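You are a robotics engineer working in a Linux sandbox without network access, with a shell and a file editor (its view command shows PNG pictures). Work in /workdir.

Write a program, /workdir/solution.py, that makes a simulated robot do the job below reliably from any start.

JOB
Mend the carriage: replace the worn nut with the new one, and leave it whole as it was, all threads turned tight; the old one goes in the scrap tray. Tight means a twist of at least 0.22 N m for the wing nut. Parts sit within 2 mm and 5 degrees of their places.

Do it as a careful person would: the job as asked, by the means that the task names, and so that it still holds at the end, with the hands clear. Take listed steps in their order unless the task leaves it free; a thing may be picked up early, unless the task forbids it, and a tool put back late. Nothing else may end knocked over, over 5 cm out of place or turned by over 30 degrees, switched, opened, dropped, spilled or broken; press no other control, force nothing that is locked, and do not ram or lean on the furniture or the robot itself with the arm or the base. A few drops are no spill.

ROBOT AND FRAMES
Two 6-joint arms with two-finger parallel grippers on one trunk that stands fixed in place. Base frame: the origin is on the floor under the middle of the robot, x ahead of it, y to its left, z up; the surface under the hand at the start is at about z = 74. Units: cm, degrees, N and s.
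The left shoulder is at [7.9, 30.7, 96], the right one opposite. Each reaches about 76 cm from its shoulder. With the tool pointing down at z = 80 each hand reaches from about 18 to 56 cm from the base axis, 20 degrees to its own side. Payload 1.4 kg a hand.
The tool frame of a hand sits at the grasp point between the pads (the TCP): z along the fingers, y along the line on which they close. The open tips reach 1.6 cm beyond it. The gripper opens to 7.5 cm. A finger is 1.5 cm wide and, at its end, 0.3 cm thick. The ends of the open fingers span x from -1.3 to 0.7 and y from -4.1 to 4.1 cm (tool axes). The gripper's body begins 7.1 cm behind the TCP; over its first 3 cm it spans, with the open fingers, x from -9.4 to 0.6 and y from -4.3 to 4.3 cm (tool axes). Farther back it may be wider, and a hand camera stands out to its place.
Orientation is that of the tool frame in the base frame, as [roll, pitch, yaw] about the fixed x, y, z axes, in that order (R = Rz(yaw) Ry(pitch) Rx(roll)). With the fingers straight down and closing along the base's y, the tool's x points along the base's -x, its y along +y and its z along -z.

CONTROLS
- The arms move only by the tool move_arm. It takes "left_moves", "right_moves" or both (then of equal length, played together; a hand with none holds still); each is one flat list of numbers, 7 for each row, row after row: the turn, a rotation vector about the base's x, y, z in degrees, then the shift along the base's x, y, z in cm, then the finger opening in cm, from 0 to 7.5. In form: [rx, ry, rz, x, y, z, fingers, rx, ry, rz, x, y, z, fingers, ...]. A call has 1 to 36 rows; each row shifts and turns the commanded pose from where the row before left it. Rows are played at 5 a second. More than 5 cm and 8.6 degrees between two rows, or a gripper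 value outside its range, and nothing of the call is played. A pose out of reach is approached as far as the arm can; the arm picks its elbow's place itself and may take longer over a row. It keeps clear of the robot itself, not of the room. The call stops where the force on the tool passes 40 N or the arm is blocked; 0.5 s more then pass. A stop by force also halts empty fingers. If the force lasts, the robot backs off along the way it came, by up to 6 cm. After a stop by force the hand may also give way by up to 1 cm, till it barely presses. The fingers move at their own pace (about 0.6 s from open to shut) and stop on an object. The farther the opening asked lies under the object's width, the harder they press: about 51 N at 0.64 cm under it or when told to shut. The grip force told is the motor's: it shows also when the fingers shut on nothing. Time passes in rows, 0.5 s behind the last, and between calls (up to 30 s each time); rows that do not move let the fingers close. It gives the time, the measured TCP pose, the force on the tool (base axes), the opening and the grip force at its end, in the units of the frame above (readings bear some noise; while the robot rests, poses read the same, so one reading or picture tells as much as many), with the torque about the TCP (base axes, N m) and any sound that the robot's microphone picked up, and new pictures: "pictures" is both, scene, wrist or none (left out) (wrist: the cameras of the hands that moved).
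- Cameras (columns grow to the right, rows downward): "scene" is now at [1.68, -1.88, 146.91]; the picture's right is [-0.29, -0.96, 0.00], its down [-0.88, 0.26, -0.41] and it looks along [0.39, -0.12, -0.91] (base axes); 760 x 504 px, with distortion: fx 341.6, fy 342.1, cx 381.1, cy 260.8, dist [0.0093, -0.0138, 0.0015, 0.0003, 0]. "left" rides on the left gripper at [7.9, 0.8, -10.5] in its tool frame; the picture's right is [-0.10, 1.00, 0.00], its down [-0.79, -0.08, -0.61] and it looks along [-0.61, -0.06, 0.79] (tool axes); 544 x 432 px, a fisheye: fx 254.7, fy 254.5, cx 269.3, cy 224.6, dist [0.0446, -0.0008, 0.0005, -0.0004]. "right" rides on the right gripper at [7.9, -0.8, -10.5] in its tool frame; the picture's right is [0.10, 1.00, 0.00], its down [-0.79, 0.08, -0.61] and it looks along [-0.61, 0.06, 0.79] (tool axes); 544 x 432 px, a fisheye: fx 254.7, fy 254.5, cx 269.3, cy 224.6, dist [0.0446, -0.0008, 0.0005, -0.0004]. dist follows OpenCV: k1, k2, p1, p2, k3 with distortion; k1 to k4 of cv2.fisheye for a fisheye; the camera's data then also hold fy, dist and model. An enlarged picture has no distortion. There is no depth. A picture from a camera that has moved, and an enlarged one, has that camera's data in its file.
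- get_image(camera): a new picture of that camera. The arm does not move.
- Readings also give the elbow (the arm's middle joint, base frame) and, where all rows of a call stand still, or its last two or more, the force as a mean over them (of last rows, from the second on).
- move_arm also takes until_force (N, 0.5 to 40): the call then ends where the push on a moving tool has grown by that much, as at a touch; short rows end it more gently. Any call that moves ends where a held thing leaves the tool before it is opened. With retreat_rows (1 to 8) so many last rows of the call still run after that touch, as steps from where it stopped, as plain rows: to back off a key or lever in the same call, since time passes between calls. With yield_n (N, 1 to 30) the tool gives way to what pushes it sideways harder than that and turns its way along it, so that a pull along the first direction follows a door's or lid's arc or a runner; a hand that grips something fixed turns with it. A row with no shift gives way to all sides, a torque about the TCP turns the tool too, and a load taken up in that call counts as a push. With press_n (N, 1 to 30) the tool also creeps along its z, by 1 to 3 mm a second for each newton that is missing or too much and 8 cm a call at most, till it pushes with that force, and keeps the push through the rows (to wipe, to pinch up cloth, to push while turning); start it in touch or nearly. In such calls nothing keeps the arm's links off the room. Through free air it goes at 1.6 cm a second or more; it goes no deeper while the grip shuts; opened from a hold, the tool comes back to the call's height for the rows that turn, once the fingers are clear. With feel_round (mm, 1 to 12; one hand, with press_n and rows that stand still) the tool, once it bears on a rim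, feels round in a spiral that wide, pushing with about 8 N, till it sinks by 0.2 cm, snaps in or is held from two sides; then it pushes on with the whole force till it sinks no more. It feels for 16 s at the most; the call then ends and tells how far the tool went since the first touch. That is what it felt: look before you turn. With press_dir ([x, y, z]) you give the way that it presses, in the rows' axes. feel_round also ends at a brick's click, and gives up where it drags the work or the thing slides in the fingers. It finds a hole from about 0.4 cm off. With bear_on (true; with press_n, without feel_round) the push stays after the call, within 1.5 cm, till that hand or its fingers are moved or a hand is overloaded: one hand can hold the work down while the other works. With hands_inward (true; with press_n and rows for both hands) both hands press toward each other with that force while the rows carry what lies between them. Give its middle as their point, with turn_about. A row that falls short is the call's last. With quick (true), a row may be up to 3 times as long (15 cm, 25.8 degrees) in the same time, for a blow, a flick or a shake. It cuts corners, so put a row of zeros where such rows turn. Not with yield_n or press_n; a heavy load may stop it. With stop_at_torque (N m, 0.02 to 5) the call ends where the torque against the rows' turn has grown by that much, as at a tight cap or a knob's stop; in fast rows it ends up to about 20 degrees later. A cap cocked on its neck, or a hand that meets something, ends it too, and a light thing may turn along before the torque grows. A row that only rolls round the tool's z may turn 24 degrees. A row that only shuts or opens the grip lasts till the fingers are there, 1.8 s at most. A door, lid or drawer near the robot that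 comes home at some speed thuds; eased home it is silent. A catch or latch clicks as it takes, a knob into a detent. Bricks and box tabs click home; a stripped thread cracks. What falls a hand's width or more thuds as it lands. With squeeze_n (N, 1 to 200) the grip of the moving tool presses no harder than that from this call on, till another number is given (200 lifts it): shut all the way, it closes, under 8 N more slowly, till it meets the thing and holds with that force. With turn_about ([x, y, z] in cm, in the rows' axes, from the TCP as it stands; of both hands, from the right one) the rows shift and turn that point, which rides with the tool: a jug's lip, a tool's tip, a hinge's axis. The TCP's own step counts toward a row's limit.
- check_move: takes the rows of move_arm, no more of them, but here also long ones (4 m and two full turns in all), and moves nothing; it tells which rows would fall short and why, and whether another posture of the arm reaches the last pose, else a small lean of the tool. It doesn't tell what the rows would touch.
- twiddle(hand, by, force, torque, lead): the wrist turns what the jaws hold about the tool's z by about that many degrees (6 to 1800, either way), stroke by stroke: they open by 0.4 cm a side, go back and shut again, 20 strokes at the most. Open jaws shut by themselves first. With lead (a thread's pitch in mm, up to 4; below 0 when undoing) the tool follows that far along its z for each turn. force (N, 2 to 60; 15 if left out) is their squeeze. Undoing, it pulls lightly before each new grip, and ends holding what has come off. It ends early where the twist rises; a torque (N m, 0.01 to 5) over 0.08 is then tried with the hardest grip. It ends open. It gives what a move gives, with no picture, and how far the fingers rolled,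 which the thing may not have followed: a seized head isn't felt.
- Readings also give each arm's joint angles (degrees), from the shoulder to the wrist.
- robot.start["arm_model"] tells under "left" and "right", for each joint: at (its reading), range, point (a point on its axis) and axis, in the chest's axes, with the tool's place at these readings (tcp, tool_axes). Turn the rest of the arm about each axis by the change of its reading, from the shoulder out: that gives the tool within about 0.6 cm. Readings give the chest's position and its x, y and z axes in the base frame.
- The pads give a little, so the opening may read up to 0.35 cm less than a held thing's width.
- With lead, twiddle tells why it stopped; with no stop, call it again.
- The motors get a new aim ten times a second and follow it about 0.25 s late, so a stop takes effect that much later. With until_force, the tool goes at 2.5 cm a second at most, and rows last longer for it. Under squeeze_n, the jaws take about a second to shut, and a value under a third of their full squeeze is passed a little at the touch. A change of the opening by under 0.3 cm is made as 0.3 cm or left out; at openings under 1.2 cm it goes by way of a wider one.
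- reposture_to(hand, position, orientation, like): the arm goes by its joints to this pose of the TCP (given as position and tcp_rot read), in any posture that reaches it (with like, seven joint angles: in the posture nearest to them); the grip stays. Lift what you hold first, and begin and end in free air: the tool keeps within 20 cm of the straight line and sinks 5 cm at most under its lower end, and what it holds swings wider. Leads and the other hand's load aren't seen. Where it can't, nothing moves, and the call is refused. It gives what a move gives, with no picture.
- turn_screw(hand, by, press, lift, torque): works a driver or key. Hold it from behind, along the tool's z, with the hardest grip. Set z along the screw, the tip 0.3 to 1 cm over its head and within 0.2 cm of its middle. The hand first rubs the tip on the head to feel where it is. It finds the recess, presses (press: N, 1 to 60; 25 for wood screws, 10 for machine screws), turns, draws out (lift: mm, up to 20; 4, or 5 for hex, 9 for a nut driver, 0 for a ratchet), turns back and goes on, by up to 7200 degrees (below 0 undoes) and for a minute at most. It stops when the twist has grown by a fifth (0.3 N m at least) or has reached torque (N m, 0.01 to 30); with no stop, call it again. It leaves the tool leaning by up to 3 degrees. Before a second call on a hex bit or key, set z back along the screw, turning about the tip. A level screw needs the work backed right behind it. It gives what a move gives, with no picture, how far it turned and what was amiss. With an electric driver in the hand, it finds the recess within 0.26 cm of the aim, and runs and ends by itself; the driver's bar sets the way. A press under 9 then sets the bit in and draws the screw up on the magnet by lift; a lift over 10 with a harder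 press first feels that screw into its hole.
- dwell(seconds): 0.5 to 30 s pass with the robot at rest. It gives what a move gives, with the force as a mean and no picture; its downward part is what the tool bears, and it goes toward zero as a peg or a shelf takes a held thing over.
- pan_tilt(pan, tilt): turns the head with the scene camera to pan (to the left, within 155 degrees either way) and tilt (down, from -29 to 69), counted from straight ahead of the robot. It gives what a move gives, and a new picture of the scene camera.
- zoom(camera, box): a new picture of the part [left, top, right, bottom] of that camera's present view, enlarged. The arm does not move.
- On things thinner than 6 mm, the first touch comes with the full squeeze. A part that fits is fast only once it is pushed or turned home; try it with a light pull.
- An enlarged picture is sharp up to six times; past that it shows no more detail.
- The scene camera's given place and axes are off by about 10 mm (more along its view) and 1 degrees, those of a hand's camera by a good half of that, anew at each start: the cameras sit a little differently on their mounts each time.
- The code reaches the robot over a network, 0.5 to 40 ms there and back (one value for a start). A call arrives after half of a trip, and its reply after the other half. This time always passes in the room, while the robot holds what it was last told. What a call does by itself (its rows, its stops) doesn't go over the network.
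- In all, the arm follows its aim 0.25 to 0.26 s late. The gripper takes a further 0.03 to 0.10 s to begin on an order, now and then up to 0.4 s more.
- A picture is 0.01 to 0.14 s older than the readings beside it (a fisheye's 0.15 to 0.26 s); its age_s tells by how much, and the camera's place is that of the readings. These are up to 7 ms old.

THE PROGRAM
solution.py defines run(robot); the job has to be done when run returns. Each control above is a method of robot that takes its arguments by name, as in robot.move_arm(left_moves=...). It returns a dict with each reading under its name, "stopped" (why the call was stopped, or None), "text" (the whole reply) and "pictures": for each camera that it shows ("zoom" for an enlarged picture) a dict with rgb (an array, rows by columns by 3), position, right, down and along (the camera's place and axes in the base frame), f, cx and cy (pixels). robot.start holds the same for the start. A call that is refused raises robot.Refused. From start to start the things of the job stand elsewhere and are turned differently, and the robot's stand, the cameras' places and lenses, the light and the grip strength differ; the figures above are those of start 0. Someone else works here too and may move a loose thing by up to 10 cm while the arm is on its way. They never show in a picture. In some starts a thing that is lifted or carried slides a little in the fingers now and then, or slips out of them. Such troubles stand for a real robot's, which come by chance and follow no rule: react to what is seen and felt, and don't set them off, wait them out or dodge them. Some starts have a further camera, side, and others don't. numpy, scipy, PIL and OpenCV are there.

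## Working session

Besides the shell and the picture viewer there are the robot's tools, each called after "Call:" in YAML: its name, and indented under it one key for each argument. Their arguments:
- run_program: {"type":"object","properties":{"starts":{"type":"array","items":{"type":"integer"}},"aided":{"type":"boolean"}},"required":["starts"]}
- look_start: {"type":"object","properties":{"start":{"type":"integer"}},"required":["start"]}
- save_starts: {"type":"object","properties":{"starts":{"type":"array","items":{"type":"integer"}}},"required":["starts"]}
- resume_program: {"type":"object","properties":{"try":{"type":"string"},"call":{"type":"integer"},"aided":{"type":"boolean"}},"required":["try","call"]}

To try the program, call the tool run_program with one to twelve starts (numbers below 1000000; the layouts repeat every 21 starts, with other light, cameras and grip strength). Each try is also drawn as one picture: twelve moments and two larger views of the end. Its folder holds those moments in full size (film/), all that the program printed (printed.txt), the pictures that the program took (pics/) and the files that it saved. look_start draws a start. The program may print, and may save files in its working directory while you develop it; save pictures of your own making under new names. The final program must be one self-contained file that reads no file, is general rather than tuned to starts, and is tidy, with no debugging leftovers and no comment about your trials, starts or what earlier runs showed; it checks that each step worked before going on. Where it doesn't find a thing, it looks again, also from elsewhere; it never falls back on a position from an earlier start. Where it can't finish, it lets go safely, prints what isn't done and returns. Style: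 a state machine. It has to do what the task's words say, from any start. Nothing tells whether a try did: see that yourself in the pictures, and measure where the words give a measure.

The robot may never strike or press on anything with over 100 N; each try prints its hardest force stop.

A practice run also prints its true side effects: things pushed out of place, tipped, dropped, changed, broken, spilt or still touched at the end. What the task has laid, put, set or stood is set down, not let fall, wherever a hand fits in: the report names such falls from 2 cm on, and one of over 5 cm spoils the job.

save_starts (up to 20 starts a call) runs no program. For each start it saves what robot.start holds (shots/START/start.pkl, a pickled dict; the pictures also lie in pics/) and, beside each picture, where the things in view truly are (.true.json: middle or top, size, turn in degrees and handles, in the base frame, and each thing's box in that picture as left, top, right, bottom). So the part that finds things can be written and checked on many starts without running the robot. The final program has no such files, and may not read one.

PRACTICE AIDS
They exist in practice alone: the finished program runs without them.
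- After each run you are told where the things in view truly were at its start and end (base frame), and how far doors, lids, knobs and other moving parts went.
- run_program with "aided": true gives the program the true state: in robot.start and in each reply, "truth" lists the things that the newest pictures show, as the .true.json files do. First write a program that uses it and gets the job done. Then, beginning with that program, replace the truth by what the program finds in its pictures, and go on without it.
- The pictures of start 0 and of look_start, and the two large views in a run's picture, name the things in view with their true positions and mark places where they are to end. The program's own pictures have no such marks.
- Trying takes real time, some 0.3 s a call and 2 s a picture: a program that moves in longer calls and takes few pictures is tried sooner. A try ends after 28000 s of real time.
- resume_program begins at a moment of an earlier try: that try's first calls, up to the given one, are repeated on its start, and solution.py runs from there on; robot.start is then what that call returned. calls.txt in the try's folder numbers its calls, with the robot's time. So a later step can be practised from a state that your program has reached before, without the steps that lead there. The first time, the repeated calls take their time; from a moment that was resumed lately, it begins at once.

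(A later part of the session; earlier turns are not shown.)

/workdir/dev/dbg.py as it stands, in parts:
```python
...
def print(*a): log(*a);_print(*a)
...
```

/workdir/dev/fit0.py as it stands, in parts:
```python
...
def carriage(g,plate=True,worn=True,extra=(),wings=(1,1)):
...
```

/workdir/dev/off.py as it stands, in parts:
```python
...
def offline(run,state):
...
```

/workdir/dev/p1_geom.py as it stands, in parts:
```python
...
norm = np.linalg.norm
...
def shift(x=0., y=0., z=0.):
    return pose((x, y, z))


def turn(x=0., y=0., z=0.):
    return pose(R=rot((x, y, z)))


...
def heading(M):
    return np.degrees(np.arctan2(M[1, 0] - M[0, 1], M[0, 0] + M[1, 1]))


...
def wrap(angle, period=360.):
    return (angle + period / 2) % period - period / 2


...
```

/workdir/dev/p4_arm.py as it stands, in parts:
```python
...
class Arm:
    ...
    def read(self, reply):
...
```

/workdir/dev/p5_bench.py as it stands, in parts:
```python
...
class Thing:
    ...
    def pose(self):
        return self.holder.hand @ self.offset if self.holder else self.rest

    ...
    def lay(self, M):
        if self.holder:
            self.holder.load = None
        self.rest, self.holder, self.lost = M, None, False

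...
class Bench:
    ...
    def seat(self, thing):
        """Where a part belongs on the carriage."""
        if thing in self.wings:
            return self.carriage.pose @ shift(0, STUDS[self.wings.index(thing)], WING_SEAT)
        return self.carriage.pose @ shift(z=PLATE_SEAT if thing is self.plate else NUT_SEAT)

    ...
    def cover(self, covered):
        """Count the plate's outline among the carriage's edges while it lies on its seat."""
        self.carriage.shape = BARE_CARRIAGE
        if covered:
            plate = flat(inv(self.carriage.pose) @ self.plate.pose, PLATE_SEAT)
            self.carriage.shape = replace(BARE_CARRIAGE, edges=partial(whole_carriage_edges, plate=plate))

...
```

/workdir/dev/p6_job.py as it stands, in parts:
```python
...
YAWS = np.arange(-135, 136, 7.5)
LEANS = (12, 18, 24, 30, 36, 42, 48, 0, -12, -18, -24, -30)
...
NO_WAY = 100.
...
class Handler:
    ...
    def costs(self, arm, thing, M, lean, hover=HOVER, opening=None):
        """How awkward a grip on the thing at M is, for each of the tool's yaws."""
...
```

```bash
cd /workdir/dev; cat s.sh; cat t36.py; ./s.sh 062_start318 470 640 200 | head -120
```

```text
#!/bin/bash
# s.sh RUN from to : detail lines between call numbers
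awk -v a=$2 -v b=$3 '{if(match($0,/\[[0-9]+\]/)){n=substr($0,RSTART+1,RLENGTH-2)+0} if(n>=a&&n<=b)print}' ../runs/$1/detail.txt | grep -v "^ *File\|^    [a-z]*[_.(= ].*(\|Traceback\|^ *[~^]\|^$\|run_path" | cut -c1-${4:-170}
exec(open('lib.py').read())
ims=[]
for a in sys.argv[1:]:
    run,*ns=a.split(':');log=getlog(run)
    for n in map(int,ns):
        while not log[n][2]['pictures']: n+=1
        im=pic(list(log[n][2]['pictures'].values())[0])['rgb'];im=cv2.resize(im,(480,400),interpolation=cv2.INTER_AREA)
        cv2.putText(im,f'{run[-3:]}:{n}',(5,22),0,.7,(255,255,0),2);ims.append(im)
sheet(ims,4)
  [475] r worn nut 42 0.95 [-14.45 -15.64   0.73] h-71.2 t1.7 held, slid [-0.78 -0.56 -0.53  0.07 -0.25  0.14] [([34.4, -18.4, 76.5], 88.0, 1)]
  [489] r worn nut 5 0.08 [-1.23  0.55  5.  ] h-5.1 t0.9  [([57.0, -8.7, 76.0], 12.0, 180)]
  [490] r worn nut 8 0.14 [ 3.97 -4.44  1.2 ] h-163.8 t1.0  [([57.0, -8.7, 76.0], 12.0, 180)]
  [491] r worn nut 7 0.11 [-0.67 -2.59  4.  ] h4.2 t0.5  [([57.0, -8.7, 76.0], 12.0, 180)]
  [496] r worn nut 3 0.05 [-0.48 -1.16  3.  ] h0.0 t1.2  [([57.0, -8.7, 76.0], 12.0, 180)]
  [497] r worn nut 4 0.07 [ 0.11 -9.65  1.2 ] h-80.0 t2.5  [([57.0, -8.7, 76.0], 12.0, 180)]
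  [498] r worn nut 7 0.12 [-1.48 -4.93  4.  ] h-115.9 t1.5  [([57.0, -8.7, 76.0], 12.0, 180)]
  [503] r worn nut 8 0.22 [-1.04  1.01  5.  ] h5.0 t0.7  [([57.0, -8.7, 76.0], 12.0, 180)]
  [504] r worn nut 5 0.09 [-2.8 -3.7  1.2] h-163.9 t0.7  [([57.0, -8.7, 76.0], 12.0, 180)]
  [505] r worn nut 7 0.11 [-1.85 -2.48  4.  ] h-127.8 t0.9  [([57.0, -8.7, 76.0], 12.0, 180)]
  [509] l carriage 277 1.00 off [ 0.13  0.18 -0.04 -0.07  0.1  -0.24]
  [511] l worn nut 6 0.17 [ 7.96 -5.19  0.  ] h-93.8 t0.1  [([57.0, -8.7, 76.0], 12.0, 180)]
  [512] l worn nut 64 0.97 [ 8.5  -5.67  4.06] h139.6 t179.1  [([57.0, -8.7, 76.0], 12.0, 180)]
  [518] r worn nut 8 0.14 [-0.98 -1.02  3.  ] h0.0 t6.3  [([57.0, -8.7, 76.0], 12.0, 180)]
  [519] r worn nut 6 0.11 [ 4.56 -3.97  1.2 ] h145.6 t0.4  [([57.0, -8.7, 76.0], 12.0, 180)]
  [520] r worn nut 7 0.12 [-1.36 -1.4   4.  ] h49.5 t1.7  [([57.0, -8.7, 76.0], 12.0, 180)]
  [525] r worn nut 5 0.09 [-1.21 -0.06  3.6 ] h5.0 t0.3  [([57.0, -8.7, 76.0], 12.0, 180)]
  [526] r worn nut 2 0.04 [ 2.31 -4.2   1.2 ] h49.6 t2.3  [([57.0, -8.7, 76.0], 12.0, 180)]
  [527] r worn nut 4 0.07 [-0.05 -1.08  4.  ] h49.5 t2.7  [([57.0, -8.7, 76.0], 12.0, 180)]
  [532] r worn nut 9 0.15 [-1.13 -1.21  3.  ] h-0.0 t2.6  [([57.0, -8.7, 76.0], 12.0, 180)]
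  [533] r worn nut 5 0.09 [-1.82 -4.69  1.2 ] h-154.4 t3.5  [([57.0, -8.7, 76.0], 12.0, 180)]
  [534] r worn nut 8 0.13 [-1.57 -3.07  4.  ] h133.6 t3.5  [([57.0, -8.7, 76.0], 12.0, 180)]
  [539] l worn nut 7 0.11 [ 9.8 -6.3 -0. ] h-103.8 t0.1  [([57.0, -8.7, 76.0], 12.0, 180)]
  [540] l worn nut 3 0.04 [ -0.66 -24.22   0.  ] h6.2 t0.1  [([57.0, -8.7, 76.0], 12.0, 180)]
  [541] l worn nut 2 0.03 [  1.36 -42.18   0.  ] h-73.9 t0.1  [([57.0, -8.7, 76.0], 12.0, 180)]
  [542] l worn nut 92 0.93 [ 8.32 -5.67  3.51] h136.3 t178.9  [([57.0, -8.7, 76.0], 12.0, 180)]
  [543] l worn nut 38 0.35 [  0.46 -25.17   3.93] h-119.6 t136.0  [([57.0, -8.7, 76.0], 12.0, 180)]
  [549] r worn nut 9 0.15 [-0.96 -0.96  3.  ] h10.1 t6.3  [([57.0, -8.7, 76.0], 12.0, 180)]
  [550] r worn nut 7 0.12 [-3.17  5.07  1.2 ] h-157.8 t0.3  [([57.0, -8.7, 76.0], 12.0, 180)]
  [551] r worn nut 8 0.14 [-1.6  -1.58  4.  ] h166.2 t1.4  [([57.0, -8.7, 76.0], 12.0, 180)]
  [556] r worn nut 4 0.07 [-1.25 -0.13  3.4 ] h0.0 t1.6  [([57.0, -8.7, 76.0], 12.0, 180)]
  [557] r worn nut 1 0.02 [ 2.39 -4.2   1.2 ] h46.3 t2.2  [([57.0, -8.7, 76.0], 12.0, 180)]
  [558] r worn nut 5 0.08 [0.42 3.49 4.  ] h82.4 t1.3  [([57.0, -8.7, 76.0], 12.0, 180)]
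  [563] r worn nut 9 0.15 [-1.14 -1.21  3.  ] h-0.0 t3.1  [([57.0, -8.7, 76.0], 12.0, 180)]
  [564] r worn nut 8 0.13 [ 4.42 -4.    1.2 ] h-157.8 t1.0  [([57.0, -8.7, 76.0], 12.0, 180)]
  [565] r worn nut 10 0.17 [-1.58 -2.96  4.  ] h154.3 t3.6  [([57.0, -8.7, 76.0], 12.0, 180)]
  [576] l carriage 275 1.00 off [ 0.42  0.1   0.28  0.1   0.32 -0.49]
  [596] r carriage 267 0.99 off [-0.31  0.09 -0.13  0.02 -0.3  -0.19]
  [600] r carriage 80 1.00 off [-0.03  0.38  0.07 -0.27  0.11 -0.07]
  [604] r carriage 307 1.00 off [ 0.42  0.01 -0.04  0.03  0.29  0.06]
  [608] r carriage 276 1.00 off [-0.34 -0.02 -0.32  0.14 -0.39 -0.14]
  [619] r carriage 166 0.99 off [-0.04  0.36  0.01 -0.22  0.01 -0.12]
  setback in recover the worn nut was not found 620
  [624] r carriage 305 1.00 off [-0.13 -0.13 -0.24  0.21 -0.27 -0.01]
  [626] r worn nut 4 0.06 [-1.28  0.57  4.8 ] h-10.1 t1.5  [([57.0, -8.7, 76.0], 12.0, 180)]
  [627] r worn nut 7 0.12 [ 3.94 -4.3   1.2 ] h-91.7 t0.8  [([57.0, -8.7, 76.0], 12.0, 180)]
  [628] r worn nut 8 0.13 [-0.75 -2.62  4.  ] h4.2 t0.4  [([57.0, -8.7, 76.0], 12.0, 180)]
  [633] r worn nut 4 0.07 [-0.56 -1.2   3.  ] h-0.1 t3.0  [([57.0, -8.7, 76.0], 12.0, 180)]
  [634] r worn nut 2 0.04 [-0.09 -9.76  1.2 ] h-79.8 t0.7  [([57.0, -8.7, 76.0], 12.0, 180)]
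  [635] r worn nut 7 0.12 [-1.45 -4.91  4.01] h-44.0 t2.0  [([57.0, -8.7, 76.0], 12.0, 180)]
  [640] r worn nut 7 0.18 [-1.05  1.01  5.  ] h10.0 t0.1  [([57.0, -8.7, 76.0], 12.0, 180)]
```

```bash
cd /workdir/dev; python3 t36.py 062_start318:487:494:501:510:516:523:530:538
```

```text
(no output)
```

View /workdir/pics/m.png

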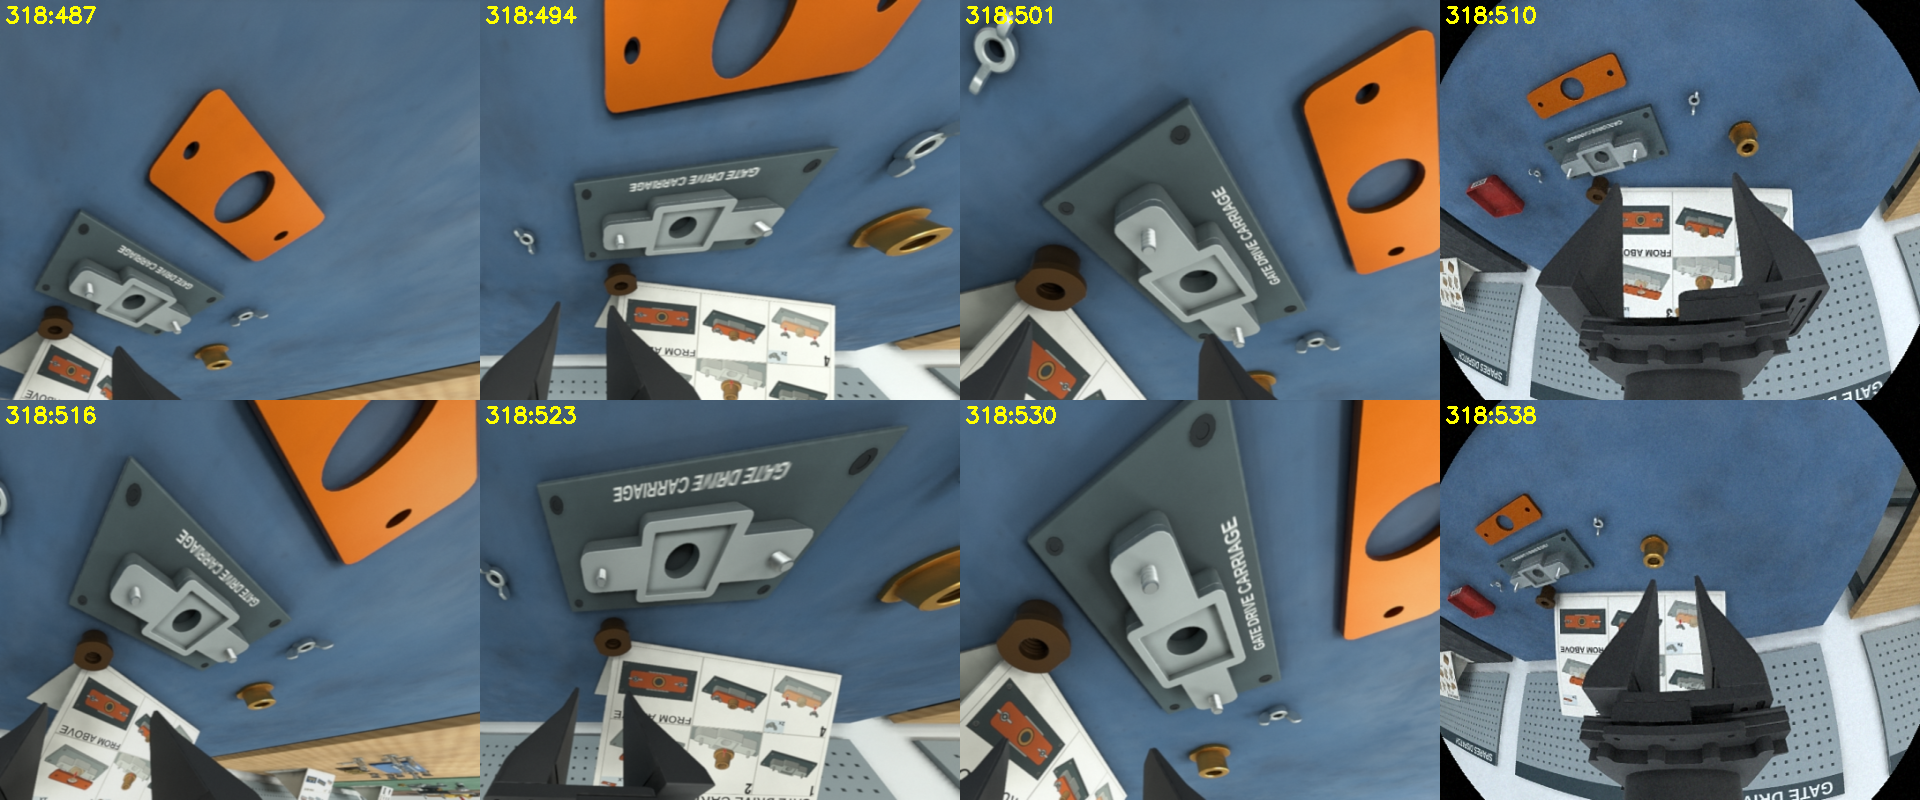

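```bash
cd /workdir/dev; cat t38.py; cat off.py; cat lib.py; cat dbg.py | head -120
```

```text
exec(open('t37.py').read().split("if __name__=='__main__':\n  ims")[0])
for arg in sys.argv[1:]:
    run,n=arg.split(':');b,a,t,v,n=at_look(run,int(n));t.lay(b.seat(t));t.lost=True
    print(arg,t.name,[p[:2].round(1).tolist() for p in b.candidates(a,t,v)],[(x['centre']) for x in LOGS[run][0][n][2]['truth'] if x['name']==t.name])
exec(open('lib.py').read())
def offline(run,state):
    global RESUME
    d=glob.glob('/workdir/runs/'+run)[0]
    fs=sorted(glob.glob(d+'/state_*.pkl'),key=lambda f:int(f.split('_')[-1][:-4]))
    D=next(D for D in (pickle.load(open(f,'rb')) for f in fs) if D['state']==state)
    class R: pass
    r=R();r.start=D['start'];r.D=D
    job=Job(r);DR[0]=r;RESUME=1;dresume(job,None);DR[0]=None;RESUME=None
    return job
def lying(p,head,tip=98.,h=2.15,half=2.,roll=0.):
    return pose((p[0],p[1],TABLE+h))@turn(z=head)@turn(y=tip)@turn(z=roll)@shift(z=-half)
import json,os,glob
for _f in ('p1_geom','p2_vision','p3_models','p4_arm','p5_bench','p6_job','p7_states','dbg'):
    exec(open(os.path.dirname(os.path.abspath(__file__))+'/'+_f+'.py').read())
def load(f):
    d=json.load(open(f.replace('.png','.json')));d['rgb']=np.array(Image.open(f).convert('RGB'))
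    v=View(d);v.T=pose(d['position'],rot(rotvec(np.c_[d['right'],d['down'],d['along']])));return v
def plane(v,M,A,u,w,eu,ew,k=100,grid=.5):
    us=np.arange(eu[0],eu[1],1/k);ws=np.arange(ew[1],ew[0],-1/k)
    X=np.array(A)+us[None,:,None]*np.array(u)+ws[:,None,None]*np.array(w)
    im=np.clip(v.colours(v.project(carry(M,X))),0,255).astype(np.uint8)
    if grid:
        for i,x in enumerate(us):
            if abs(wrap(x,grid))<.5/k: im[::4,i]=(0,255,0) if abs(x)>1e-3 else (255,255,0)
        for i,x in enumerate(ws):
            if abs(wrap(x,grid))<.5/k: im[i,::4]=(0,255,0) if abs(x)>1e-3 else (255,255,0)
    return im
def overlay(m,k=1):
    v,P,good=m.debug;im=cv2.resize(v.rgb.astype(np.uint8),None,fx=k,fy=k,interpolation=cv2.INTER_CUBIC)
    for u,g in zip(v.project(carry(m.M,P)),good): cv2.circle(im,tuple(((u+.5)*k-.5).round().astype(int)),1,(0,255,0) if g else (255,0,255),-1)
    return im
def sheet(ims,cols,name='/workdir/pics/m.png'):
    h=max(i.shape[0] for i in ims);w=max(i.shape[1] for i in ims);W=np.zeros((h*((len(ims)+cols-1)//cols),w*cols,3),np.uint8)
    for k,i in enumerate(ims): W[k//cols*h:k//cols*h+i.shape[0],k%cols*w:k%cols*w+i.shape[1]]=i
    Image.fromarray(W).save(name)
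def getlog(run):
    d=glob.glob('/workdir/runs/'+run)[0]
    log=pickle.load(open(d+'/log.pkl','rb'))
    fs=sorted(f for f in glob.glob(d+'/pics/*.png') if not os.path.basename(f).startswith('000'));fs.sort(key=lambda f:int(os.path.basename(f).split('_')[0]))
    for k,p in log[0][2]['pictures'].items():
        f=f'{d}/pics/000_{k}.png'
        if os.path.exists(f): p['file']=f
    need=sum(len(r['pictures']) for n,kw,r in log[1:]);fs=fs[len(fs)-need:]
    for n,kw,r in log[1:]:
        for k,p in sorted(r['pictures'].items()):
            f=fs.pop(0);assert f.endswith(k+'.png'),(f,k);p['file']=f
    return log
def pic(p): return dict(p,rgb=np.array(Image.open(p['file']).convert('RGB')))
class Fake:
    def __init__(s,log): s.start=dict(log[0][2],pictures={k:pic(p) for k,p in log[0][2]['pictures'].items()})
print=_print


import pickle, time, os, traceback, sys
from PIL import Image
np.set_printoptions(precision=2, suppress=True, linewidth=190)
class SystemError(BaseException): pass
SIGHTS=[];RESUME=None;DR=[None]
class Rec:
    def __init__(s,robot):
        s.r=robot;s.start=robot.start;s.Refused=robot.Refused;s.log=[];s.n=0;s.last=robot.start;s.truth={};s.npic=0;s.base=0
        s.keep('start',{},robot.start)
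    def keep(s,name,kw,r):
        c=dict(r);c['pictures']={k:{a:b for a,b in p.items() if a!='rgb'} for k,p in (r.get('pictures') or {}).items()}
        s.log.append((name,kw,c));s.t=r.get('time_s',getattr(s,'__dict__').get('t',0))
        if r.get('truth'): s.truth=r['truth']
        for l in r['text'].split('\n'):
            if name=='move_arm' and not l.startswith(('left','right','chest','head','time','truth')): log('   #',s.n,l[:200])
    def __getattr__(s,name):
        def call(**kw):
            r=getattr(s.r,name)(**kw);s.n+=1;s.keep(name,kw,r);return r
        return call
    def save(s):
        pickle.dump(s.log,open('log.pkl','wb'));pickle.dump(SIGHTS,open('sights.pkl','wb'))
def dtruth(name,near=None):
    T=[t for t in DR[0].truth if t['name']==name and 'centre' in t] if DR[0] else []
    if near is not None: T=sorted(T,key=lambda t:norm(np.array(t['centre'][:2])-near[:2,3]))[:1]
    return [(t['centre'],t['yaw'],t['tilt']) for t in T]
def dp(M): return f"{M[:3,3]} h{heading(M):.1f} t{tilt(M):.1f}"
def dsight(bench,arm,thing,guesses,offsets,doubt,view,best):
    if not DR[0]: return
    n=DR[0].n
    SIGHTS.append(dict(n=n,side=arm.side,thing=bench.things.index(thing),guesses=guesses,offsets=offsets,doubt=doubt,hand=arm.hand,mount=arm.mount,width=arm.width,
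        poses=[None if t.lost else t.pose for t in bench.things],bare=cshape(bench),M=best and best.M,count=best and best.count,share=best and best.share,held=thing.holder is not None))
    if not best.count: log(f'  [{n}] {thing.name}: nothing');return
    W=arm.camera@best.M;C=bench.carriage.pose
    if thing is bench.carriage and C is not None:
        d=untwist(inv(C)@W)
        if best.share<.85 or norm(d[3:])>.25 or best.count<45: log(f'  [{n}] {arm.side[0]} carriage {best.count} {best.share:.2f} off {d}')
    else: log(f"  [{n}] {arm.side[0]} {thing.name} {best.count} {best.share:.2f} {dp(W if C is None else inv(C)@W)}",f"held, slid {untwist(inv(thing.pose)@W)}" if thing.holder else '',dtruth(thing.name,W))
def cshape(b):
    sh=b.carriage.shape
    return True if sh is BARE_CARRIAGE else False if sh is WHOLE_CARRIAGE else sh.edges.keywords['plate']
def setshape(b,c): b.carriage.shape=BARE_CARRIAGE if c is True else WHOLE_CARRIAGE if c is False else replace(BARE_CARRIAGE,edges=partial(whole_carriage_edges,plate=c))
def dplan(thing,plan): log('PLAN',thing.name,plan and (round(float(plan.cost),2),plan.arm.side,plan.lean,round(plan.yaw),dp(plan.goal)))
def dwindow(w): log('WINDOW',w.arm.side,w.lean,w.low,w.high)
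def dstroke(t): log(f"    grip yaw {t.yaw:.0f} {'tips' if t.by_tips else 'hub'} w {t.arm.width} h {t.height:.3f} lag {t.lag[3:]} t {DR[0].t}")
def dtug(arm,before): log(f'    [{DR[0].n}] tug {arm.hand[2,3]-before[2,3]:.2f} F',arm.reply[arm.side+'_wrist_force'])
def dtwists(t,tw): log('    twists',round(t.yaw),t.arm.width,' '.join(f'{x*100:.0f}' for x in tw))
def dinsert(bench,arm,thing,goal): log(f'  [{DR[0].n}] INSERT',thing.name,untwist(inv(goal)@thing.pose),'lag',(arm.reading-arm.aim)[:3,3],'F',arm.reply[arm.side+'_wrist_force'],dtruth(thing.name,thing.pose))
MAXSET=[12]
def dsetback(job,n):
    log('  TB',' < '.join(f.name for f in traceback.extract_tb(sys.exc_info()[2])[::-1]));print('  at call',DR[0].n)
    if n>=MAXSET[0]: raise SystemError('stop')
def log(*a):
    with open('detail.txt','a') as f: _print(*a,file=f)
_print=print
def print(*a): log(*a);_print(*a)
def dstate(job,state):
    r=DR[0];log('STATE',state,'call',r.n+getattr(r,'base',0),'t',r.t,'cpu',round(time.process_time()))
    b=job.bench
    D=dict(state=state,arms=[{k:v for k,v in a.__dict__.items() if k not in('robot','chain','lens','load','reply')} for a in job.arms],things=[(t.rest,t.lost) for t in b.things],
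        job={k:v for k,v in job.__dict__.items() if k not in('arms','bench','misses')},maps=(b.free,b.white,b.leaflet),bare=cshape(b),start=r.start)
    pickle.dump(D,open(f'state_{r.n+getattr(r,"base",0)}.pkl','wb'))
def dresume(job,state):
    if not RESUME: return job,state
    D=DR[0].D
    for a,d in zip(job.arms,D['arms']): a.__dict__.update(d)
    b=job.bench;job.__dict__.update(D['job'])
    for t,(rest,lost) in zip(b.things,D['things']): t.rest,t.lost=rest,lost
    b.free,b.white,b.leaflet=D['maps']
    setshape(b,D['bare'])
    return job,D['state']
def dextra(job): pass
def dmatch(m,*a): m.debug=a;return m
```

```bash
cd /workdir/dev; cat t37.py | head -40; python3 t38.py 062_start318:487 062_start318:494 062_start318:501 062_start318:516 062_start318:523; ./s.sh 062_start304 1040 1180 200 | grep -v carriage | head -70
```

```text
exec(open('t4.py').read().split("if __name__")[0])
def at_look(run,n):
    log=getlog(run) if run not in LOGS else LOGS[run][0]
    S=pickle.load(open(f'/workdir/runs/{run}/sights.pkl','rb'))
    while log[n][0]!='get_image': n+=1
    m=min(s['n'] for s in S if s['n']>n)
    b,a,t,s,v,log=rebuild(run,m,0)
    return b,a,t,View(pic(log[n][2]['pictures'][a.side])),n
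if __name__=='__main__':
  ims=[]
  for arg in sys.argv[1:]:
    run,n=arg.split(':');b,a,t,v,n=at_look(run,int(n))
    X=carry(inv(a.camera),at_height(2));rgb=v.colours(v.project(X));bl=chart(v,a.camera,2)[0]
    c=np.round(((b.plate if 'T' not in os.environ else b.tray).pose[:2,3]-GRID[0,0])/CELL).astype(int);sl=np.s_[max(0,c[0]-45):c[0]+45,c[1]-55:c[1]+55]
    g=np.log((rgb[...,1]+1)/(rgb[...,0]+1))
    for im in (rgb.astype(np.uint8),cv2.applyColorMap(np.nan_to_num(np.clip((bl+8)*25,0,255)).astype(np.uint8),cv2.COLORMAP_TURBO)[...,::-1],cv2.applyColorMap(np.clip((g+1.6)*100,0,255).astype(np.uint8),cv2.COLORMAP_TURBO)[...,::-1]):
        ims.append(label(cv2.resize(im[sl],None,fx=3,fy=3,interpolation=cv2.INTER_NEAREST),f'{run[-3:]}:{n}'))
  sheet(ims,6)
062_start318:487 worn nut [[57.8, -8.7]] [[57.0, -8.7, 76.0]]
062_start318:494 worn nut [[57.8, -9.0], [77.5, 15.8], [77.5, 29.3]] [[57.0, -8.7, 76.0]]
062_start318:501 worn nut [[57.5, -8.6], [70.0, 5.0], [77.1, 19.9], [76.1, 29.4]] [[57.0, -8.7, 76.0]]
062_start318:516 worn nut [[57.6, -8.8]] [[57.0, -8.7, 76.0]]
062_start318:523 worn nut [[57.7, -9.2], [77.3, 15.8], [77.3, 29.5]] [[57.0, -8.7, 76.0]]
  [1040] l new nut 105 0.99 [-19.51   0.15   0.05] h89.1 t0.2  [([28.9, 12.1, 76.0], -1.0, 0)]
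  [1047] l new nut 68 0.97 [-19.8    0.42   0.77] h89.0 t0.7 held, slid [ 0.09  0.21 -0.07 -0.   -0.02  0.03] [([28.6, 12.4, 76.7], -1.0, 1)]
  [1056] l new nut 23 0.30 [-0.92  1.1   2.82] h-0.8 t2.0  [([37.5, 12.7, 76.2], 30.0, 102)]
  [1057] l new nut 29 0.28 [-11.04   0.3    0.18] h134.3 t1.1  [([37.5, 12.7, 76.2], 30.0, 102)]
  [1058] l new nut 22 0.21 [-15.19  -4.5    0.3 ] h-58.1 t1.0  [([37.5, 12.7, 76.2], 30.0, 102)]
  [1059] l new nut 83 0.90 [-10.88   2.6    2.49] h-165.0 t101.6  [([37.5, 12.7, 76.2], 30.0, 102)]
  [1060] l new nut 55 0.51 [-16.85  -4.56   4.24] h66.7 t104.1  [([37.5, 12.7, 76.2], 30.0, 102)]
  [1061] l new nut 41 0.39 [-11.33  -0.34   0.21] h177.1 t2.0  [([37.5, 12.7, 76.2], 30.0, 102)]
  [1062] l new nut 37 0.42 [-2.71 -0.21  1.41] h29.2 t7.4  [([37.5, 12.7, 76.2], 30.0, 102)]
  [1063] l new nut 46 0.44 [-1.9   0.99  4.18] h-124.1 t6.3  [([37.5, 12.7, 76.2], 30.0, 102)]
PLAN new nut (-78.0, 'left', -30, -98, '[27.57 14.02 77.41] h-97.5 t132.0')
  [1068] l new nut 90 0.92 [-10.89   2.63   2.59] h-164.0 t101.4  [([37.5, 12.7, 76.2], 30.0, 102)]
  [1077] l new nut 74 0.80 [-10.66   2.49   3.34] h-172.8 t103.1 held, slid [-0.55  5.3  -2.56 -0.24  0.1   0.02] [([37.5, 12.6, 76.9], 31.0, 103)]
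  [1092] l new nut 27 0.25 [-19.3   -0.72   0.05] h-93.9 t0.3  [([27.9, 12.5, 76.0], -83.0, 0)]
  [1093] l new nut 50 0.47 [-20.36   0.28   2.73] h113.3 t139.9  [([27.9, 12.5, 76.0], -83.0, 0)]
  [1094] l new nut 19 0.17 [-14.3   -3.76   0.7 ] h-142.3 t6.1  [([27.9, 12.5, 76.0], -83.0, 0)]
  [1099] l new nut 22 0.21 [-17.05   0.49   0.02] h114.9 t0.3  [([27.9, 12.5, 76.0], -83.0, 0)]
  [1100] l new nut 40 0.36 [-20.84   0.51   3.22] h-159.5 t105.3  [([27.9, 12.5, 76.0], -83.0, 0)]
  [1101] l new nut 18 0.17 [-13.39   2.86   0.91] h-131.2 t0.2  [([27.9, 12.5, 76.0], -83.0, 0)]
  [1106] l new nut 24 0.22 [-14.27  -3.51   0.94] h108.5 t1.1  [([27.9, 12.5, 76.0], -83.0, 0)]
  [1111] l new nut 30 0.28 [-15.63  -0.17  -0.15] h-178.8 t0.6  [([27.9, 12.5, 76.0], -83.0, 0)]
  [1112] l new nut 43 0.39 [-19.31  -0.17   2.4 ] h171.6 t91.5  [([27.9, 12.5, 76.0], -83.0, 0)]
  [1125] l new nut 17 0.16 [-15.25  -6.24  -0.05] h99.0 t0.5  [([27.9, 12.5, 76.0], -83.0, 0)]
  [1126] l new nut 59 0.53 [-14.17  -4.38   4.23] h171.5 t98.0  [([27.9, 12.5, 76.0], -83.0, 0)]
  [1143] l new nut 36 0.34 [-19.64   0.62   0.1 ] h-171.0 t1.4  [([27.9, 12.5, 76.0], -83.0, 0)]
  [1144] l new nut 44 0.40 [-19.75   0.21   3.08] h-174.7 t85.9  [([27.9, 12.5, 76.0], -83.0, 0)]
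  setback in recover the new nut was not found 1173
  [1180] l new nut 30 0.28 [-19.25  -0.64  -0.25] h108.3 t1.2  [([27.9, 12.5, 76.0], -83.0, 0)]
```

```bash
cd /workdir/dev; ./s.sh 062_start302 955 1130 190 | grep -v "l carriage\|r carriage" | head -90
```

```text
  [955] l new nut 69 0.95 [-9.   17.2   0.67] h9.7 t1.3 held, slid [-0.26  0.16 -0.45 -0.04  0.02  0.02] [([39.5, 19.2, 76.6], -80.0, 1)]
  [964] l new nut 20 0.24 [-0.33  1.33  2.88] h-6.3 t6.0  [([39.4, -2.3, 76.2], 15.0, 102)]
  [965] l new nut 38 0.46 [-9.17 -4.94 -0.13] h38.5 t0.4  [([39.4, -2.3, 76.2], 15.0, 102)]
  [966] l new nut 20 0.19 [-13.55  -3.22   0.17] h-40.9 t0.8  [([39.4, -2.3, 76.2], 15.0, 102)]
  [967] l new nut 65 0.59 [-8.2  -6.25  2.58] h-43.4 t87.1  [([39.4, -2.3, 76.2], 15.0, 102)]
  [968] l new nut 50 0.46 [-11.56  -3.61   2.16] h-49.5 t75.4  [([39.4, -2.3, 76.2], 15.0, 102)]
  [969] l new nut 58 0.56 [-9.38 -4.94  0.28] h25.8 t2.7  [([39.4, -2.3, 76.2], 15.0, 102)]
  [970] l new nut 42 0.47 [-2.97 -1.07  1.16] h-0.8 t1.8  [([39.4, -2.3, 76.2], 15.0, 102)]
  [971] l new nut 37 0.35 [-2.03  1.19  4.49] h0.1 t2.0  [([39.4, -2.3, 76.2], 15.0, 102)]
  [976] l new nut 30 0.31 [-1.19  0.86  3.02] h2.2 t6.5  [([39.4, -2.3, 76.2], 15.0, 102)]
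  [977] l new nut 39 0.40 [-9.39 -4.87  0.2 ] h-60.6 t4.9  [([39.4, -2.3, 76.2], 15.0, 102)]
  [978] l new nut 30 0.30 [-3.44  1.43  0.94] h-12.0 t1.3  [([39.4, -2.3, 76.2], 15.0, 102)]
  [979] l new nut 43 0.41 [-1.99 -0.14  4.15] h-76.9 t3.0  [([39.4, -2.3, 76.2], 15.0, 102)]
  [984] l new nut 27 0.26 [-1.13  1.34  3.15] h0.4 t1.0  [([39.4, -2.3, 76.2], 15.0, 102)]
  [985] l new nut 41 0.39 [-9.55 -5.3  -0.21] h20.3 t0.2  [([39.4, -2.3, 76.2], 15.0, 102)]
  [986] l new nut 25 0.23 [-13.59  -2.85   0.07] h-82.4 t0.9  [([39.4, -2.3, 76.2], 15.0, 102)]
  [987] l new nut 56 0.53 [-7.51 -5.63  4.04] h-104.8 t122.4  [([39.4, -2.3, 76.2], 15.0, 102)]
  [988] l new nut 38 0.36 [-12.43  -2.1    3.4 ] h11.3 t134.6  [([39.4, -2.3, 76.2], 15.0, 102)]
  [989] l new nut 52 0.49 [-9.82 -5.01  0.43] h-51.0 t4.0  [([39.4, -2.3, 76.2], 15.0, 102)]
  [990] l new nut 49 0.58 [-2.9  -0.23  0.92] h-0.2 t3.5  [([39.4, -2.3, 76.2], 15.0, 102)]
  [991] l new nut 48 0.46 [-0.9   2.33  4.7 ] h0.3 t4.6  [([39.4, -2.3, 76.2], 15.0, 102)]
  [996] l new nut 33 0.30 [-8.45 -4.62 -0.05] h32.0 t0.5  [([39.4, -2.3, 76.2], 15.0, 102)]
  [997] l new nut 26 0.28 [-13.9    1.34  -0.45] h1.6 t0.9  [([39.4, -2.3, 76.2], 15.0, 102)]
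  [998] l new nut 53 0.54 [-10.84  -1.86   2.54] h34.8 t58.5  [([39.4, -2.3, 76.2], 15.0, 102)]
  [999] l new nut 35 0.32 [-14.05   3.94   1.4 ] h2.5 t59.0  [([39.4, -2.3, 76.2], 15.0, 102)]
  [1004] l new nut 44 0.40 [-9.01 -4.43  0.02] h-11.8 t0.3  [([39.4, -2.3, 76.2], 15.0, 102)]
  [1005] l new nut 26 0.24 [-14.07   3.83   0.  ] h1.6 t0.1  [([39.4, -2.3, 76.2], 15.0, 102)]
  [1006] l new nut 65 0.60 [-8.06 -6.49  2.45] h-34.8 t89.3  [([39.4, -2.3, 76.2], 15.0, 102)]
  [1007] l new nut 53 0.52 [-16.17   0.7    0.82] h-124.8 t77.1  [([39.4, -2.3, 76.2], 15.0, 102)]
  [1011] l new nut 43 0.39 [-9.82 -4.38 -0.12] h-69.1 t0.6  [([39.4, -2.3, 76.2], 15.0, 102)]
  [1012] l new nut 23 0.21 [-14.24   3.58  -0.12] h1.4 t1.0  [([39.4, -2.3, 76.2], 15.0, 102)]
  [1013] l new nut 70 0.69 [-9.19 -4.88  3.93] h40.1 t107.2  [([39.4, -2.3, 76.2], 15.0, 102)]
  [1014] l new nut 42 0.42 [-17.56   1.94   2.02] h-46.9 t76.9  [([39.4, -2.3, 76.2], 15.0, 102)]
  [1019] l new nut 45 0.43 [-8.59 -5.07  0.49] h40.2 t1.1  [([39.4, -2.3, 76.2], 15.0, 102)]
  [1020] l new nut 31 0.32 [-13.9    0.96  -0.42] h2.0 t0.5  [([39.4, -2.3, 76.2], 15.0, 102)]
  [1021] l new nut 90 0.87 [-8.25 -6.04  2.56] h-28.5 t102.7  [([39.4, -2.3, 76.2], 15.0, 102)]
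  [1022] l new nut 34 0.35 [-14.4    2.04   3.47] h9.0 t165.7  [([39.4, -2.3, 76.2], 15.0, 102)]
  [1028] r new nut 24 0.26 [-1.27 -0.88  3.05] h-0.0 t1.4  [([39.4, -2.3, 76.2], 15.0, 102)]
  [1029] r new nut 32 0.30 [-7.34 -3.19  0.28] h21.6 t1.2  [([39.4, -2.3, 76.2], 15.0, 102)]
  [1030] r new nut 28 0.27 [-13.95  -1.1   -0.06] h1.6 t0.1  [([39.4, -2.3, 76.2], 15.0, 102)]
  [1031] r new nut 57 0.51 [-10.49  -5.02   2.63] h8.0 t59.3  [([39.4, -2.3, 76.2], 15.0, 102)]
  [1032] r new nut 59 0.54 [-16.46   0.2    3.2 ] h-34.2 t83.5  [([39.4, -2.3, 76.2], 15.0, 102)]
  [1033] r new nut 55 0.51 [-8.83 -3.41  0.65] h-58.0 t2.6  [([39.4, -2.3, 76.2], 15.0, 102)]
  [1034] r new nut 47 0.51 [-3.02  0.35  1.54] h-101.4 t7.2  [([39.4, -2.3, 76.2], 15.0, 102)]
  [1035] r new nut 42 0.38 [-3.04 -1.42  3.96] h-130.2 t5.1  [([39.4, -2.3, 76.2], 15.0, 102)]
  [1040] r new nut 22 0.28 [-1.25 -1.15  2.9 ] h-3.9 t4.4  [([39.4, -2.3, 76.2], 15.0, 102)]
  [1041] r new nut 44 0.42 [-8.23 -3.69  0.21] h-64.2 t0.7  [([39.4, -2.3, 76.2], 15.0, 102)]
  [1042] r new nut 21 0.20 [-14.07   0.22  -0.12] h7.2 t0.5  [([39.4, -2.3, 76.2], 15.0, 102)]
  [1043] r new nut 79 0.85 [-7.72 -5.77  1.53] h-78.7 t99.4  [([39.4, -2.3, 76.2], 15.0, 102)]
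  [1044] r new nut 37 0.34 [-14.09   2.43   1.7 ] h2.1 t57.1  [([39.4, -2.3, 76.2], 15.0, 102)]
  [1045] r new nut 69 0.65 [-8.52 -3.87  0.76] h-67.3 t1.1  [([39.4, -2.3, 76.2], 15.0, 102)]
  [1046] r new nut 37 0.43 [-2.04 -4.66  1.62] h-106.9 t6.9  [([39.4, -2.3, 76.2], 15.0, 102)]
  [1047] r new nut 29 0.36 [-1.55 -1.46  4.16] h1.3 t2.3  [([39.4, -2.3, 76.2], 15.0, 102)]
PLAN new nut (1.76, 'right', 0, 30, '[ 33.59 -13.45  76.8 ] h0.0 t180.0')
  [1052] r new nut 68 0.76 [-7.73 -5.46  1.38] h-70.1 t95.6  [([39.4, -2.3, 76.2], 15.0, 102)]
  [1063] r new nut 74 0.90 [-8.58 -5.89  3.18] h-113.8 t92.1 held, slid [ -3.57   2.13 -42.14   1.3   -0.57  -0.05] [([39.1, -2.1, 76.9], 25.0, 92)]
   # 1064 stopped in row 7 (right hand): the held thing left the tool; the commanded pose is now the measured one
  setback in recover the right arm was stopped: stopped in row 7 (right hand): the held thing left the tool; the commanded pose is now the measured one 1064
  [1071] r new nut 13 0.18 [-0.71 -1.36  2.61] h6.1 t6.4  [([39.0, -0.6, 76.0], 27.0, 97)]
  [1072] r new nut 26 0.25 [-8.88 -1.2  -0.26] h-49.9 t0.9  [([39.0, -0.6, 76.0], 27.0, 97)]
  [1073] r new nut 29 0.28 [-14.31  -0.84   0.05] h179.4 t1.5  [([39.0, -0.6, 76.0], 27.0, 97)]
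  [1074] r new nut 62 0.56 [-8.93 -4.57  2.88] h-110.3 t74.8  [([39.0, -0.6, 76.0], 27.0, 97)]
  [1075] r new nut 58 0.53 [-16.72  -0.33   3.44] h-92.9 t85.5  [([39.0, -0.6, 76.0], 27.0, 97)]
  [1076] r new nut 46 0.43 [-8.34 -0.8   0.97] h-62.0 t2.7  [([39.0, -0.6, 76.0], 27.0, 97)]
  [1077] r new nut 46 0.50 [-3.35 -0.14  1.3 ] h179.3 t2.7  [([39.0, -0.6, 76.0], 27.0, 97)]
  [1078] r new nut 44 0.41 [-2.68 -2.97  3.81] h-84.3 t2.6  [([39.0, -0.6, 76.0], 27.0, 97)]
  [1083] r new nut 17 0.23 [-1.29 -1.07  3.02] h-3.0 t3.6  [([39.0, -0.6, 76.0], 27.0, 97)]
  [1084] r new nut 42 0.39 [-8.68 -2.03  0.4 ] h-61.8 t1.7  [([39.0, -0.6, 76.0], 27.0, 97)]
  [1085] r new nut 30 0.32 [-14.17   0.68  -0.7 ] h179.2 t0.9  [([39.0, -0.6, 76.0], 27.0, 97)]
  [1086] r new nut 93 0.94 [-8.21 -4.19  1.64] h-0.9 t96.7  [([39.0, -0.6, 76.0], 27.0, 97)]
  [1087] r new nut 39 0.36 [-14.45   2.7    2.47] h-179.5 t61.6  [([39.0, -0.6, 76.0], 27.0, 97)]
  [1088] r new nut 66 0.62 [-8.96 -2.2   0.86] h-56.0 t0.4  [([39.0, -0.6, 76.0], 27.0, 97)]
  [1089] r new nut 50 0.53 [-3.38  0.84  1.23] h-107.8 t4.5  [([39.0, -0.6, 76.0], 27.0, 97)]
  [1090] r new nut 41 0.39 [-3.31 -1.03  4.16] h2.1 t7.1  [([39.0, -0.6, 76.0], 27.0, 97)]
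PLAN new nut (-78.0, 'left', 48, -60, '[33.8  18.39 77.44] h52.5 t150.0')
  [1095] l new nut 55 0.65 [-8.59 -4.5   2.27] h-12.5 t100.6  [([39.0, -0.6, 76.0], 27.0, 97)]
  [1106] l new nut 49 0.70 [-8.73 -4.43  3.01] h-12.2 t96.9 held, slid [ 1.02  2.52  1.05 -0.06 -0.04  0.08] [([38.9, -0.5, 76.7], 27.0, 96)]
  [1107] l new nut 47 0.73 [-9.05 -4.09  0.81] h-2.9 t60.6 held, slid [30.2  24.54 11.43 -1.5   1.49  0.87] [([38.9, -0.5, 76.7], 27.0, 96)]
  setback in recover the new nut did not come up with the hand 1107
  [1119] r new nut 17 0.23 [-0.68 -1.35  2.61] h35.4 t8.1  [([39.2, -0.9, 76.0], 28.0, 97)]
  [1120] r new nut 34 0.32 [-9.49 -2.8   0.2 ] h61.3 t0.2  [([39.2, -0.9, 76.0], 28.0, 97)]
  [1121] r new nut 30 0.29 [-14.55  -1.07   0.35] h-54.1 t0.7  [([39.2, -0.9, 76.0], 28.0, 97)]
  [1122] r new nut 54 0.50 [-12.69  -3.4    2.99] h10.9 t75.0  [([39.2, -0.9, 76.0], 28.0, 97)]
  [1123] r new nut 60 0.55 [-17.08  -0.03   3.47] h25.8 t87.0  [([39.2, -0.9, 76.0], 28.0, 97)]
  [1124] r new nut 55 0.51 [-8.96 -2.29  0.62] h42.7 t4.4  [([39.2, -0.9, 76.0], 28.0, 97)]
  [1125] r new nut 55 0.60 [-2.84  0.65  1.35] h61.1 t5.2  [([39.2, -0.9, 76.0], 28.0, 97)]
  [1126] r new nut 43 0.39 [-2.97 -1.38  3.94] h60.7 t3.4  [([39.2, -0.9, 76.0], 28.0, 97)]
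```

```bash
cd /workdir/dev; ./s.sh 062_start306 1196 1290 190 | grep -v "l carriage\|r carriage" | awk '!/ 0\.[0-5][0-9] \[/' | head -50; echo ------; ./s.sh 062_start313 1100 1125 190 | grep -v "l carriage\|r carriage" | head -40
```

```text
  [1200] l new nut 72 1.00 [-20.18  -0.79   1.97] h91.2 t0.2 held, slid [ 0.05 -0.01  0.04  0.    0.    0.  ] [([28.2, 11.2, 77.9], 1.0, 0)]
  [1206] wing nut: nothing
  [1207] wing nut: nothing
  [1217] wing nut: nothing
  [1217] wing nut: nothing
  [1219] wing nut: nothing
  [1242] l wing nut 124 0.63 [-22.76   3.38   0.51] h156.5 t83.6  [([24.8, 16.2, 74.8], -128.0, 90)]
  [1248] l wing nut 110 0.60 [-22.7    3.6    1.12] h152.6 t103.0  [([24.8, 16.2, 74.8], -128.0, 90)]
  [1253] l new nut 66 0.93 [-20.08  -3.86   1.53] h151.4 t0.7 held, slid [ 0.36 -0.06 -0.26  0.03  0.02  0.02] [([28.5, 8.2, 77.4], 62.0, 1)]
  [1253] INSERT new nut [-0.18 -0.7   0.07  0.33 -0.36  1.53] lag [-0.28 -0.05  0.1 ] F [-0.3, 0.3, -1.4] [([28.5, 8.2, 77.4], 62.0, 1)]
  [1256] l new nut 68 0.96 [-20.14  -4.27   0.26] h151.3 t0.5 held, slid [-0.05  0.03  0.05 -0.   -0.   -0.  ] [([28.5, 7.8, 76.1], 61.0, 1)]
  [1256] INSERT new nut [-0.11 -0.51 -0.1   0.19  0.03  0.26] lag [-0.44 -0.01  0.06] F [-0.1, 1.0, -2.1] [([28.5, 7.8, 76.1], 61.0, 1)]
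  [1261] l new nut 70 0.99 [-20.07  -4.35   0.06] h151.3 t0.1 held, slid [-0.07  0.02  0.04 -0.   -0.   -0.  ] [([28.5, 7.7, 76.0], 61.0, 0)]
  [1267] l new nut 103 0.95 [-19.94  -4.31   0.08] h151.5 t0.2  [([28.5, 7.7, 76.0], 61.0, 0)]
PLAN wing nut (0.0, 'right', 48, 135, '[ 33.43 -14.02  76.21] h82.5 t132.0')
   # 1287 stopped in row 5 (right hand): the held thing left the tool; the commanded pose is now the measured one
ENDED the right arm was stopped: stopped in row 5 (right hand): the held thing left the tool; the commanded pose is now the measured one 1287
STOPPED
------
  [1100] r new nut 87 0.84 [-14.98 -14.59   0.  ] h-98.6 t0.3  [([33.5, -17.6, 76.0], 171.0, 0)]
  [1101] r new nut 20 0.28 [-11.52  -5.72   0.72] h-88.1 t4.4  [([33.5, -17.6, 76.0], 171.0, 0)]
OK   new nut 1019..1101 from [-0.72  1.09  7.06] h2.3 t2.2 | [-15.91   2.18   1.95] h-90.8 t72.7 > [-14.97 -14.59   0.  ] h-98.8 t0.0
PLAN new nut (4.24, 'right', 12, 45, '[47.67 -1.66 77.2 ] h-178.7 t0.0')
  [1104] r new nut 102 0.96 [-15.01 -14.59  -0.02] h-98.5 t0.2  [([33.5, -17.6, 76.0], 171.0, 0)]
  [1107] r new nut 106 0.99 [-15.   -14.55   0.02] h-98.5 t0.0  [([33.5, -17.6, 76.0], 171.0, 0)]
  [1116] r new nut 70 0.96 [-15.4  -14.76   0.67] h-98.6 t0.5 held, slid [ 0.35 -0.12 -0.04  0.07 -0.03  0.07] [([33.1, -17.7, 76.6], 171.0, 1)]
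  setback in step the wing nut has been moved 1117
  [1120] r new nut 69 0.96 [-15.36 -14.72   1.29] h-98.8 t0.4 held, slid [ 0.    0.01 -0.23  0.   -0.    0.01] [([33.2, -17.7, 77.2], 171.0, 1)]
   # 1121 stopped in row 6 (right hand): the held thing left the tool; the commanded pose is now the measured one
ENDED the right arm was stopped: stopped in row 6 (right hand): the held thing left the tool; the commanded pose is now the measured one 1121
STOPPED
```

```bash
cd /workdir/dev; ./s.sh 062_start309 1830 1850 190 | head -30; cat > t39.py <<'E'
exec(open('off.py').read())
job=offline('062_start309','scrap_worn_nut');b=job.bench;C=b.carriage.pose
b.plate.lay(b.seat(b.plate));b.new.lay(b.seat(b.new));b.cover(True)
w=b.wings[1] if norm(b.wings[1].pose[:2,3]-(48.8,1.6))<norm(b.wings[0].pose[:2,3]-(48.8,1.6)) else b.wings[0]
for z in (.89,1.2):
  w.lay(C@shift(-4.65,-5.56,z)@turn(z=63))
  for g in w.shape.grips:
    w.grip=g
    for arm in job.arms:
        out=[]
        for lean in LEANS:
            yaws=wrap(heading(w.pose)+g.yaw,180)+np.array([-180,0,180])
            c=job.costs(arm,w,w.pose,lean)
            out.append(round(float(np.interp(yaws,YAWS,c,NO_WAY,NO_WAY).min()),1))
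        print(z,g,arm.side,out)
E
python3 t39.py; sed -n 1,168p p3_models.py | grep -n "Grip\|GRIPS\|Shape(" 
```

```text
  [1842] l wing nut 35 0.21 [-0.01 -6.41  5.45] h29.3 t0.3  [([48.8, 1.6, 76.3], 153.0, 0)]
  [1842] l wing nut 39 0.24 [ 0.18 -6.54  5.27] h27.9 t0.4  [([48.8, 1.6, 76.3], 153.0, 0)]
  [1843] l wing nut 154 0.91 [-4.65 -5.56  0.89] h63.1 t0.5  [([48.8, 1.6, 76.3], 153.0, 0)]
  [1844] l wing nut 69 0.45 [-0.74 -5.4   4.61] h30.8 t3.2  [([48.8, 1.6, 76.3], 153.0, 0)]
  setback in recover the wing nut cannot be reached 1844
  setback in recover the wing nut cannot be reached 1845
  setback in recover the wing nut cannot be reached 1846
  setback in recover the wing nut cannot be reached 1847
  setback in recover the wing nut cannot be reached 1848
FAIL wing nut 1835..1848 from [-7.78 -5.06  6.53] h61.9 t0.3 | [-4.65 -5.56  0.89] h63.1 t0.5
STOPPED
0.89 Grip(opening=5.4, width=1.7, middle=(0, 0, 0.3), yaw=90.0, on_flats=False) left [100.0, 100.0, 100.0, 100.0, 100.0, 100.0, 100.0, 100.0, 100.0, 100.0, 100.0, 100.0]
0.89 Grip(opening=5.4, width=1.7, middle=(0, 0, 0.3), yaw=90.0, on_flats=False) right [100.0, 100.0, 100.0, 100.0, 100.0, 100.0, 100.0, 100.0, 100.0, 100.0, 100.0, 100.0]
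0.89 Grip(opening=5.4, width=3.8, middle=(0, 0, 1.1), yaw=0.0, on_flats=True) left [100.0, 100.0, 100.0, 100.0, 100.0, 100.0, 100.0, 100.0, 100.0, 100.0, 100.0, 100.0]
0.89 Grip(opening=5.4, width=3.8, middle=(0, 0, 1.1), yaw=0.0, on_flats=True) right [100.0, 100.0, 100.0, 100.0, 100.0, 100.0, 100.0, 100.0, 100.0, 100.0, 100.0, 100.0]
1.2 Grip(opening=5.4, width=1.7, middle=(0, 0, 0.3), yaw=90.0, on_flats=False) left [100.0, 100.0, 100.0, 100.0, 100.0, 100.0, 100.0, 100.0, 100.0, 100.0, 100.0, 100.0]
1.2 Grip(opening=5.4, width=1.7, middle=(0, 0, 0.3), yaw=90.0, on_flats=False) right [100.0, 100.0, 100.0, 100.0, 100.0, 100.0, 100.0, 100.0, 100.0, 100.0, 100.0, 100.0]
1.2 Grip(opening=5.4, width=3.8, middle=(0, 0, 1.1), yaw=0.0, on_flats=True) left [100.0, 100.0, 100.0, 100.0, 100.0, 100.0, 100.0, 100.0, 100.0, 100.0, 100.0, 100.0]
1.2 Grip(opening=5.4, width=3.8, middle=(0, 0, 1.1), yaw=0.0, on_flats=True) right [100.0, 100.0, 100.0, 100.0, 100.0, 100.0, 100.0, 100.0, 100.0, 100.0, 100.0, 100.0]
35:class Grip:
52:    side_grip: Grip = None   # for when it has tumbled
158:WHOLE_CARRIAGE = Shape(whole_carriage_edges, BODY + [block(5, 10.5, 0, 0, 1.2)], (5, 10.5, 6), ORANGE, 85)
159:BARE_CARRIAGE = Shape(bare_carriage_edges, WHOLE_CARRIAGE.solids, (5, 10.5, 6), GREY, 210)
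160:PLATE_GRIPS = [Grip(6.6, 5., (0, 0, .2), 90.)] + [Grip(7.5, 6.3, (0, y, .2), 0.) for y in (-4.85, 4.85)]
161:PLATE = Shape(plate_edges, [block(2.5, 8, .9, 0, .8)], (2.5, 8, .8), ORANGE, 70, PLATE_GRIPS)
162:WING_GRIPS = [Grip(5.4, 1.7, (0, 0, .3), 90., False), Grip(5.4, WING_SPAN, (0, 0, 1.1), 0.)]
163:WING_NUT = Shape(wing_nut_edges, [block(.85, .85, .85, 0, 1.1), block(.2, 1.9, .2, .4, 2.2)], (.85, 1.9, 2.2),
164:                 GREY, 4, WING_GRIPS, Grip(5.4, WING_SPAN, (0, 0, 1.6), 0.), .6)
165:WORN_NUT = Shape(worn_nut_edges, NUT_SOLIDS, (2.5, 2.5, 4), BROWN, 24,
166:                 [Grip(5.2, 3.6, (0, 0, 1.8))], Grip(6.4, 3.6, (0, 0, 2.8)))
168:TRAY = Shape(tray_edges, TRAY_SOLIDS, (6, 6.5, 2.8), ORANGE, 170)
```

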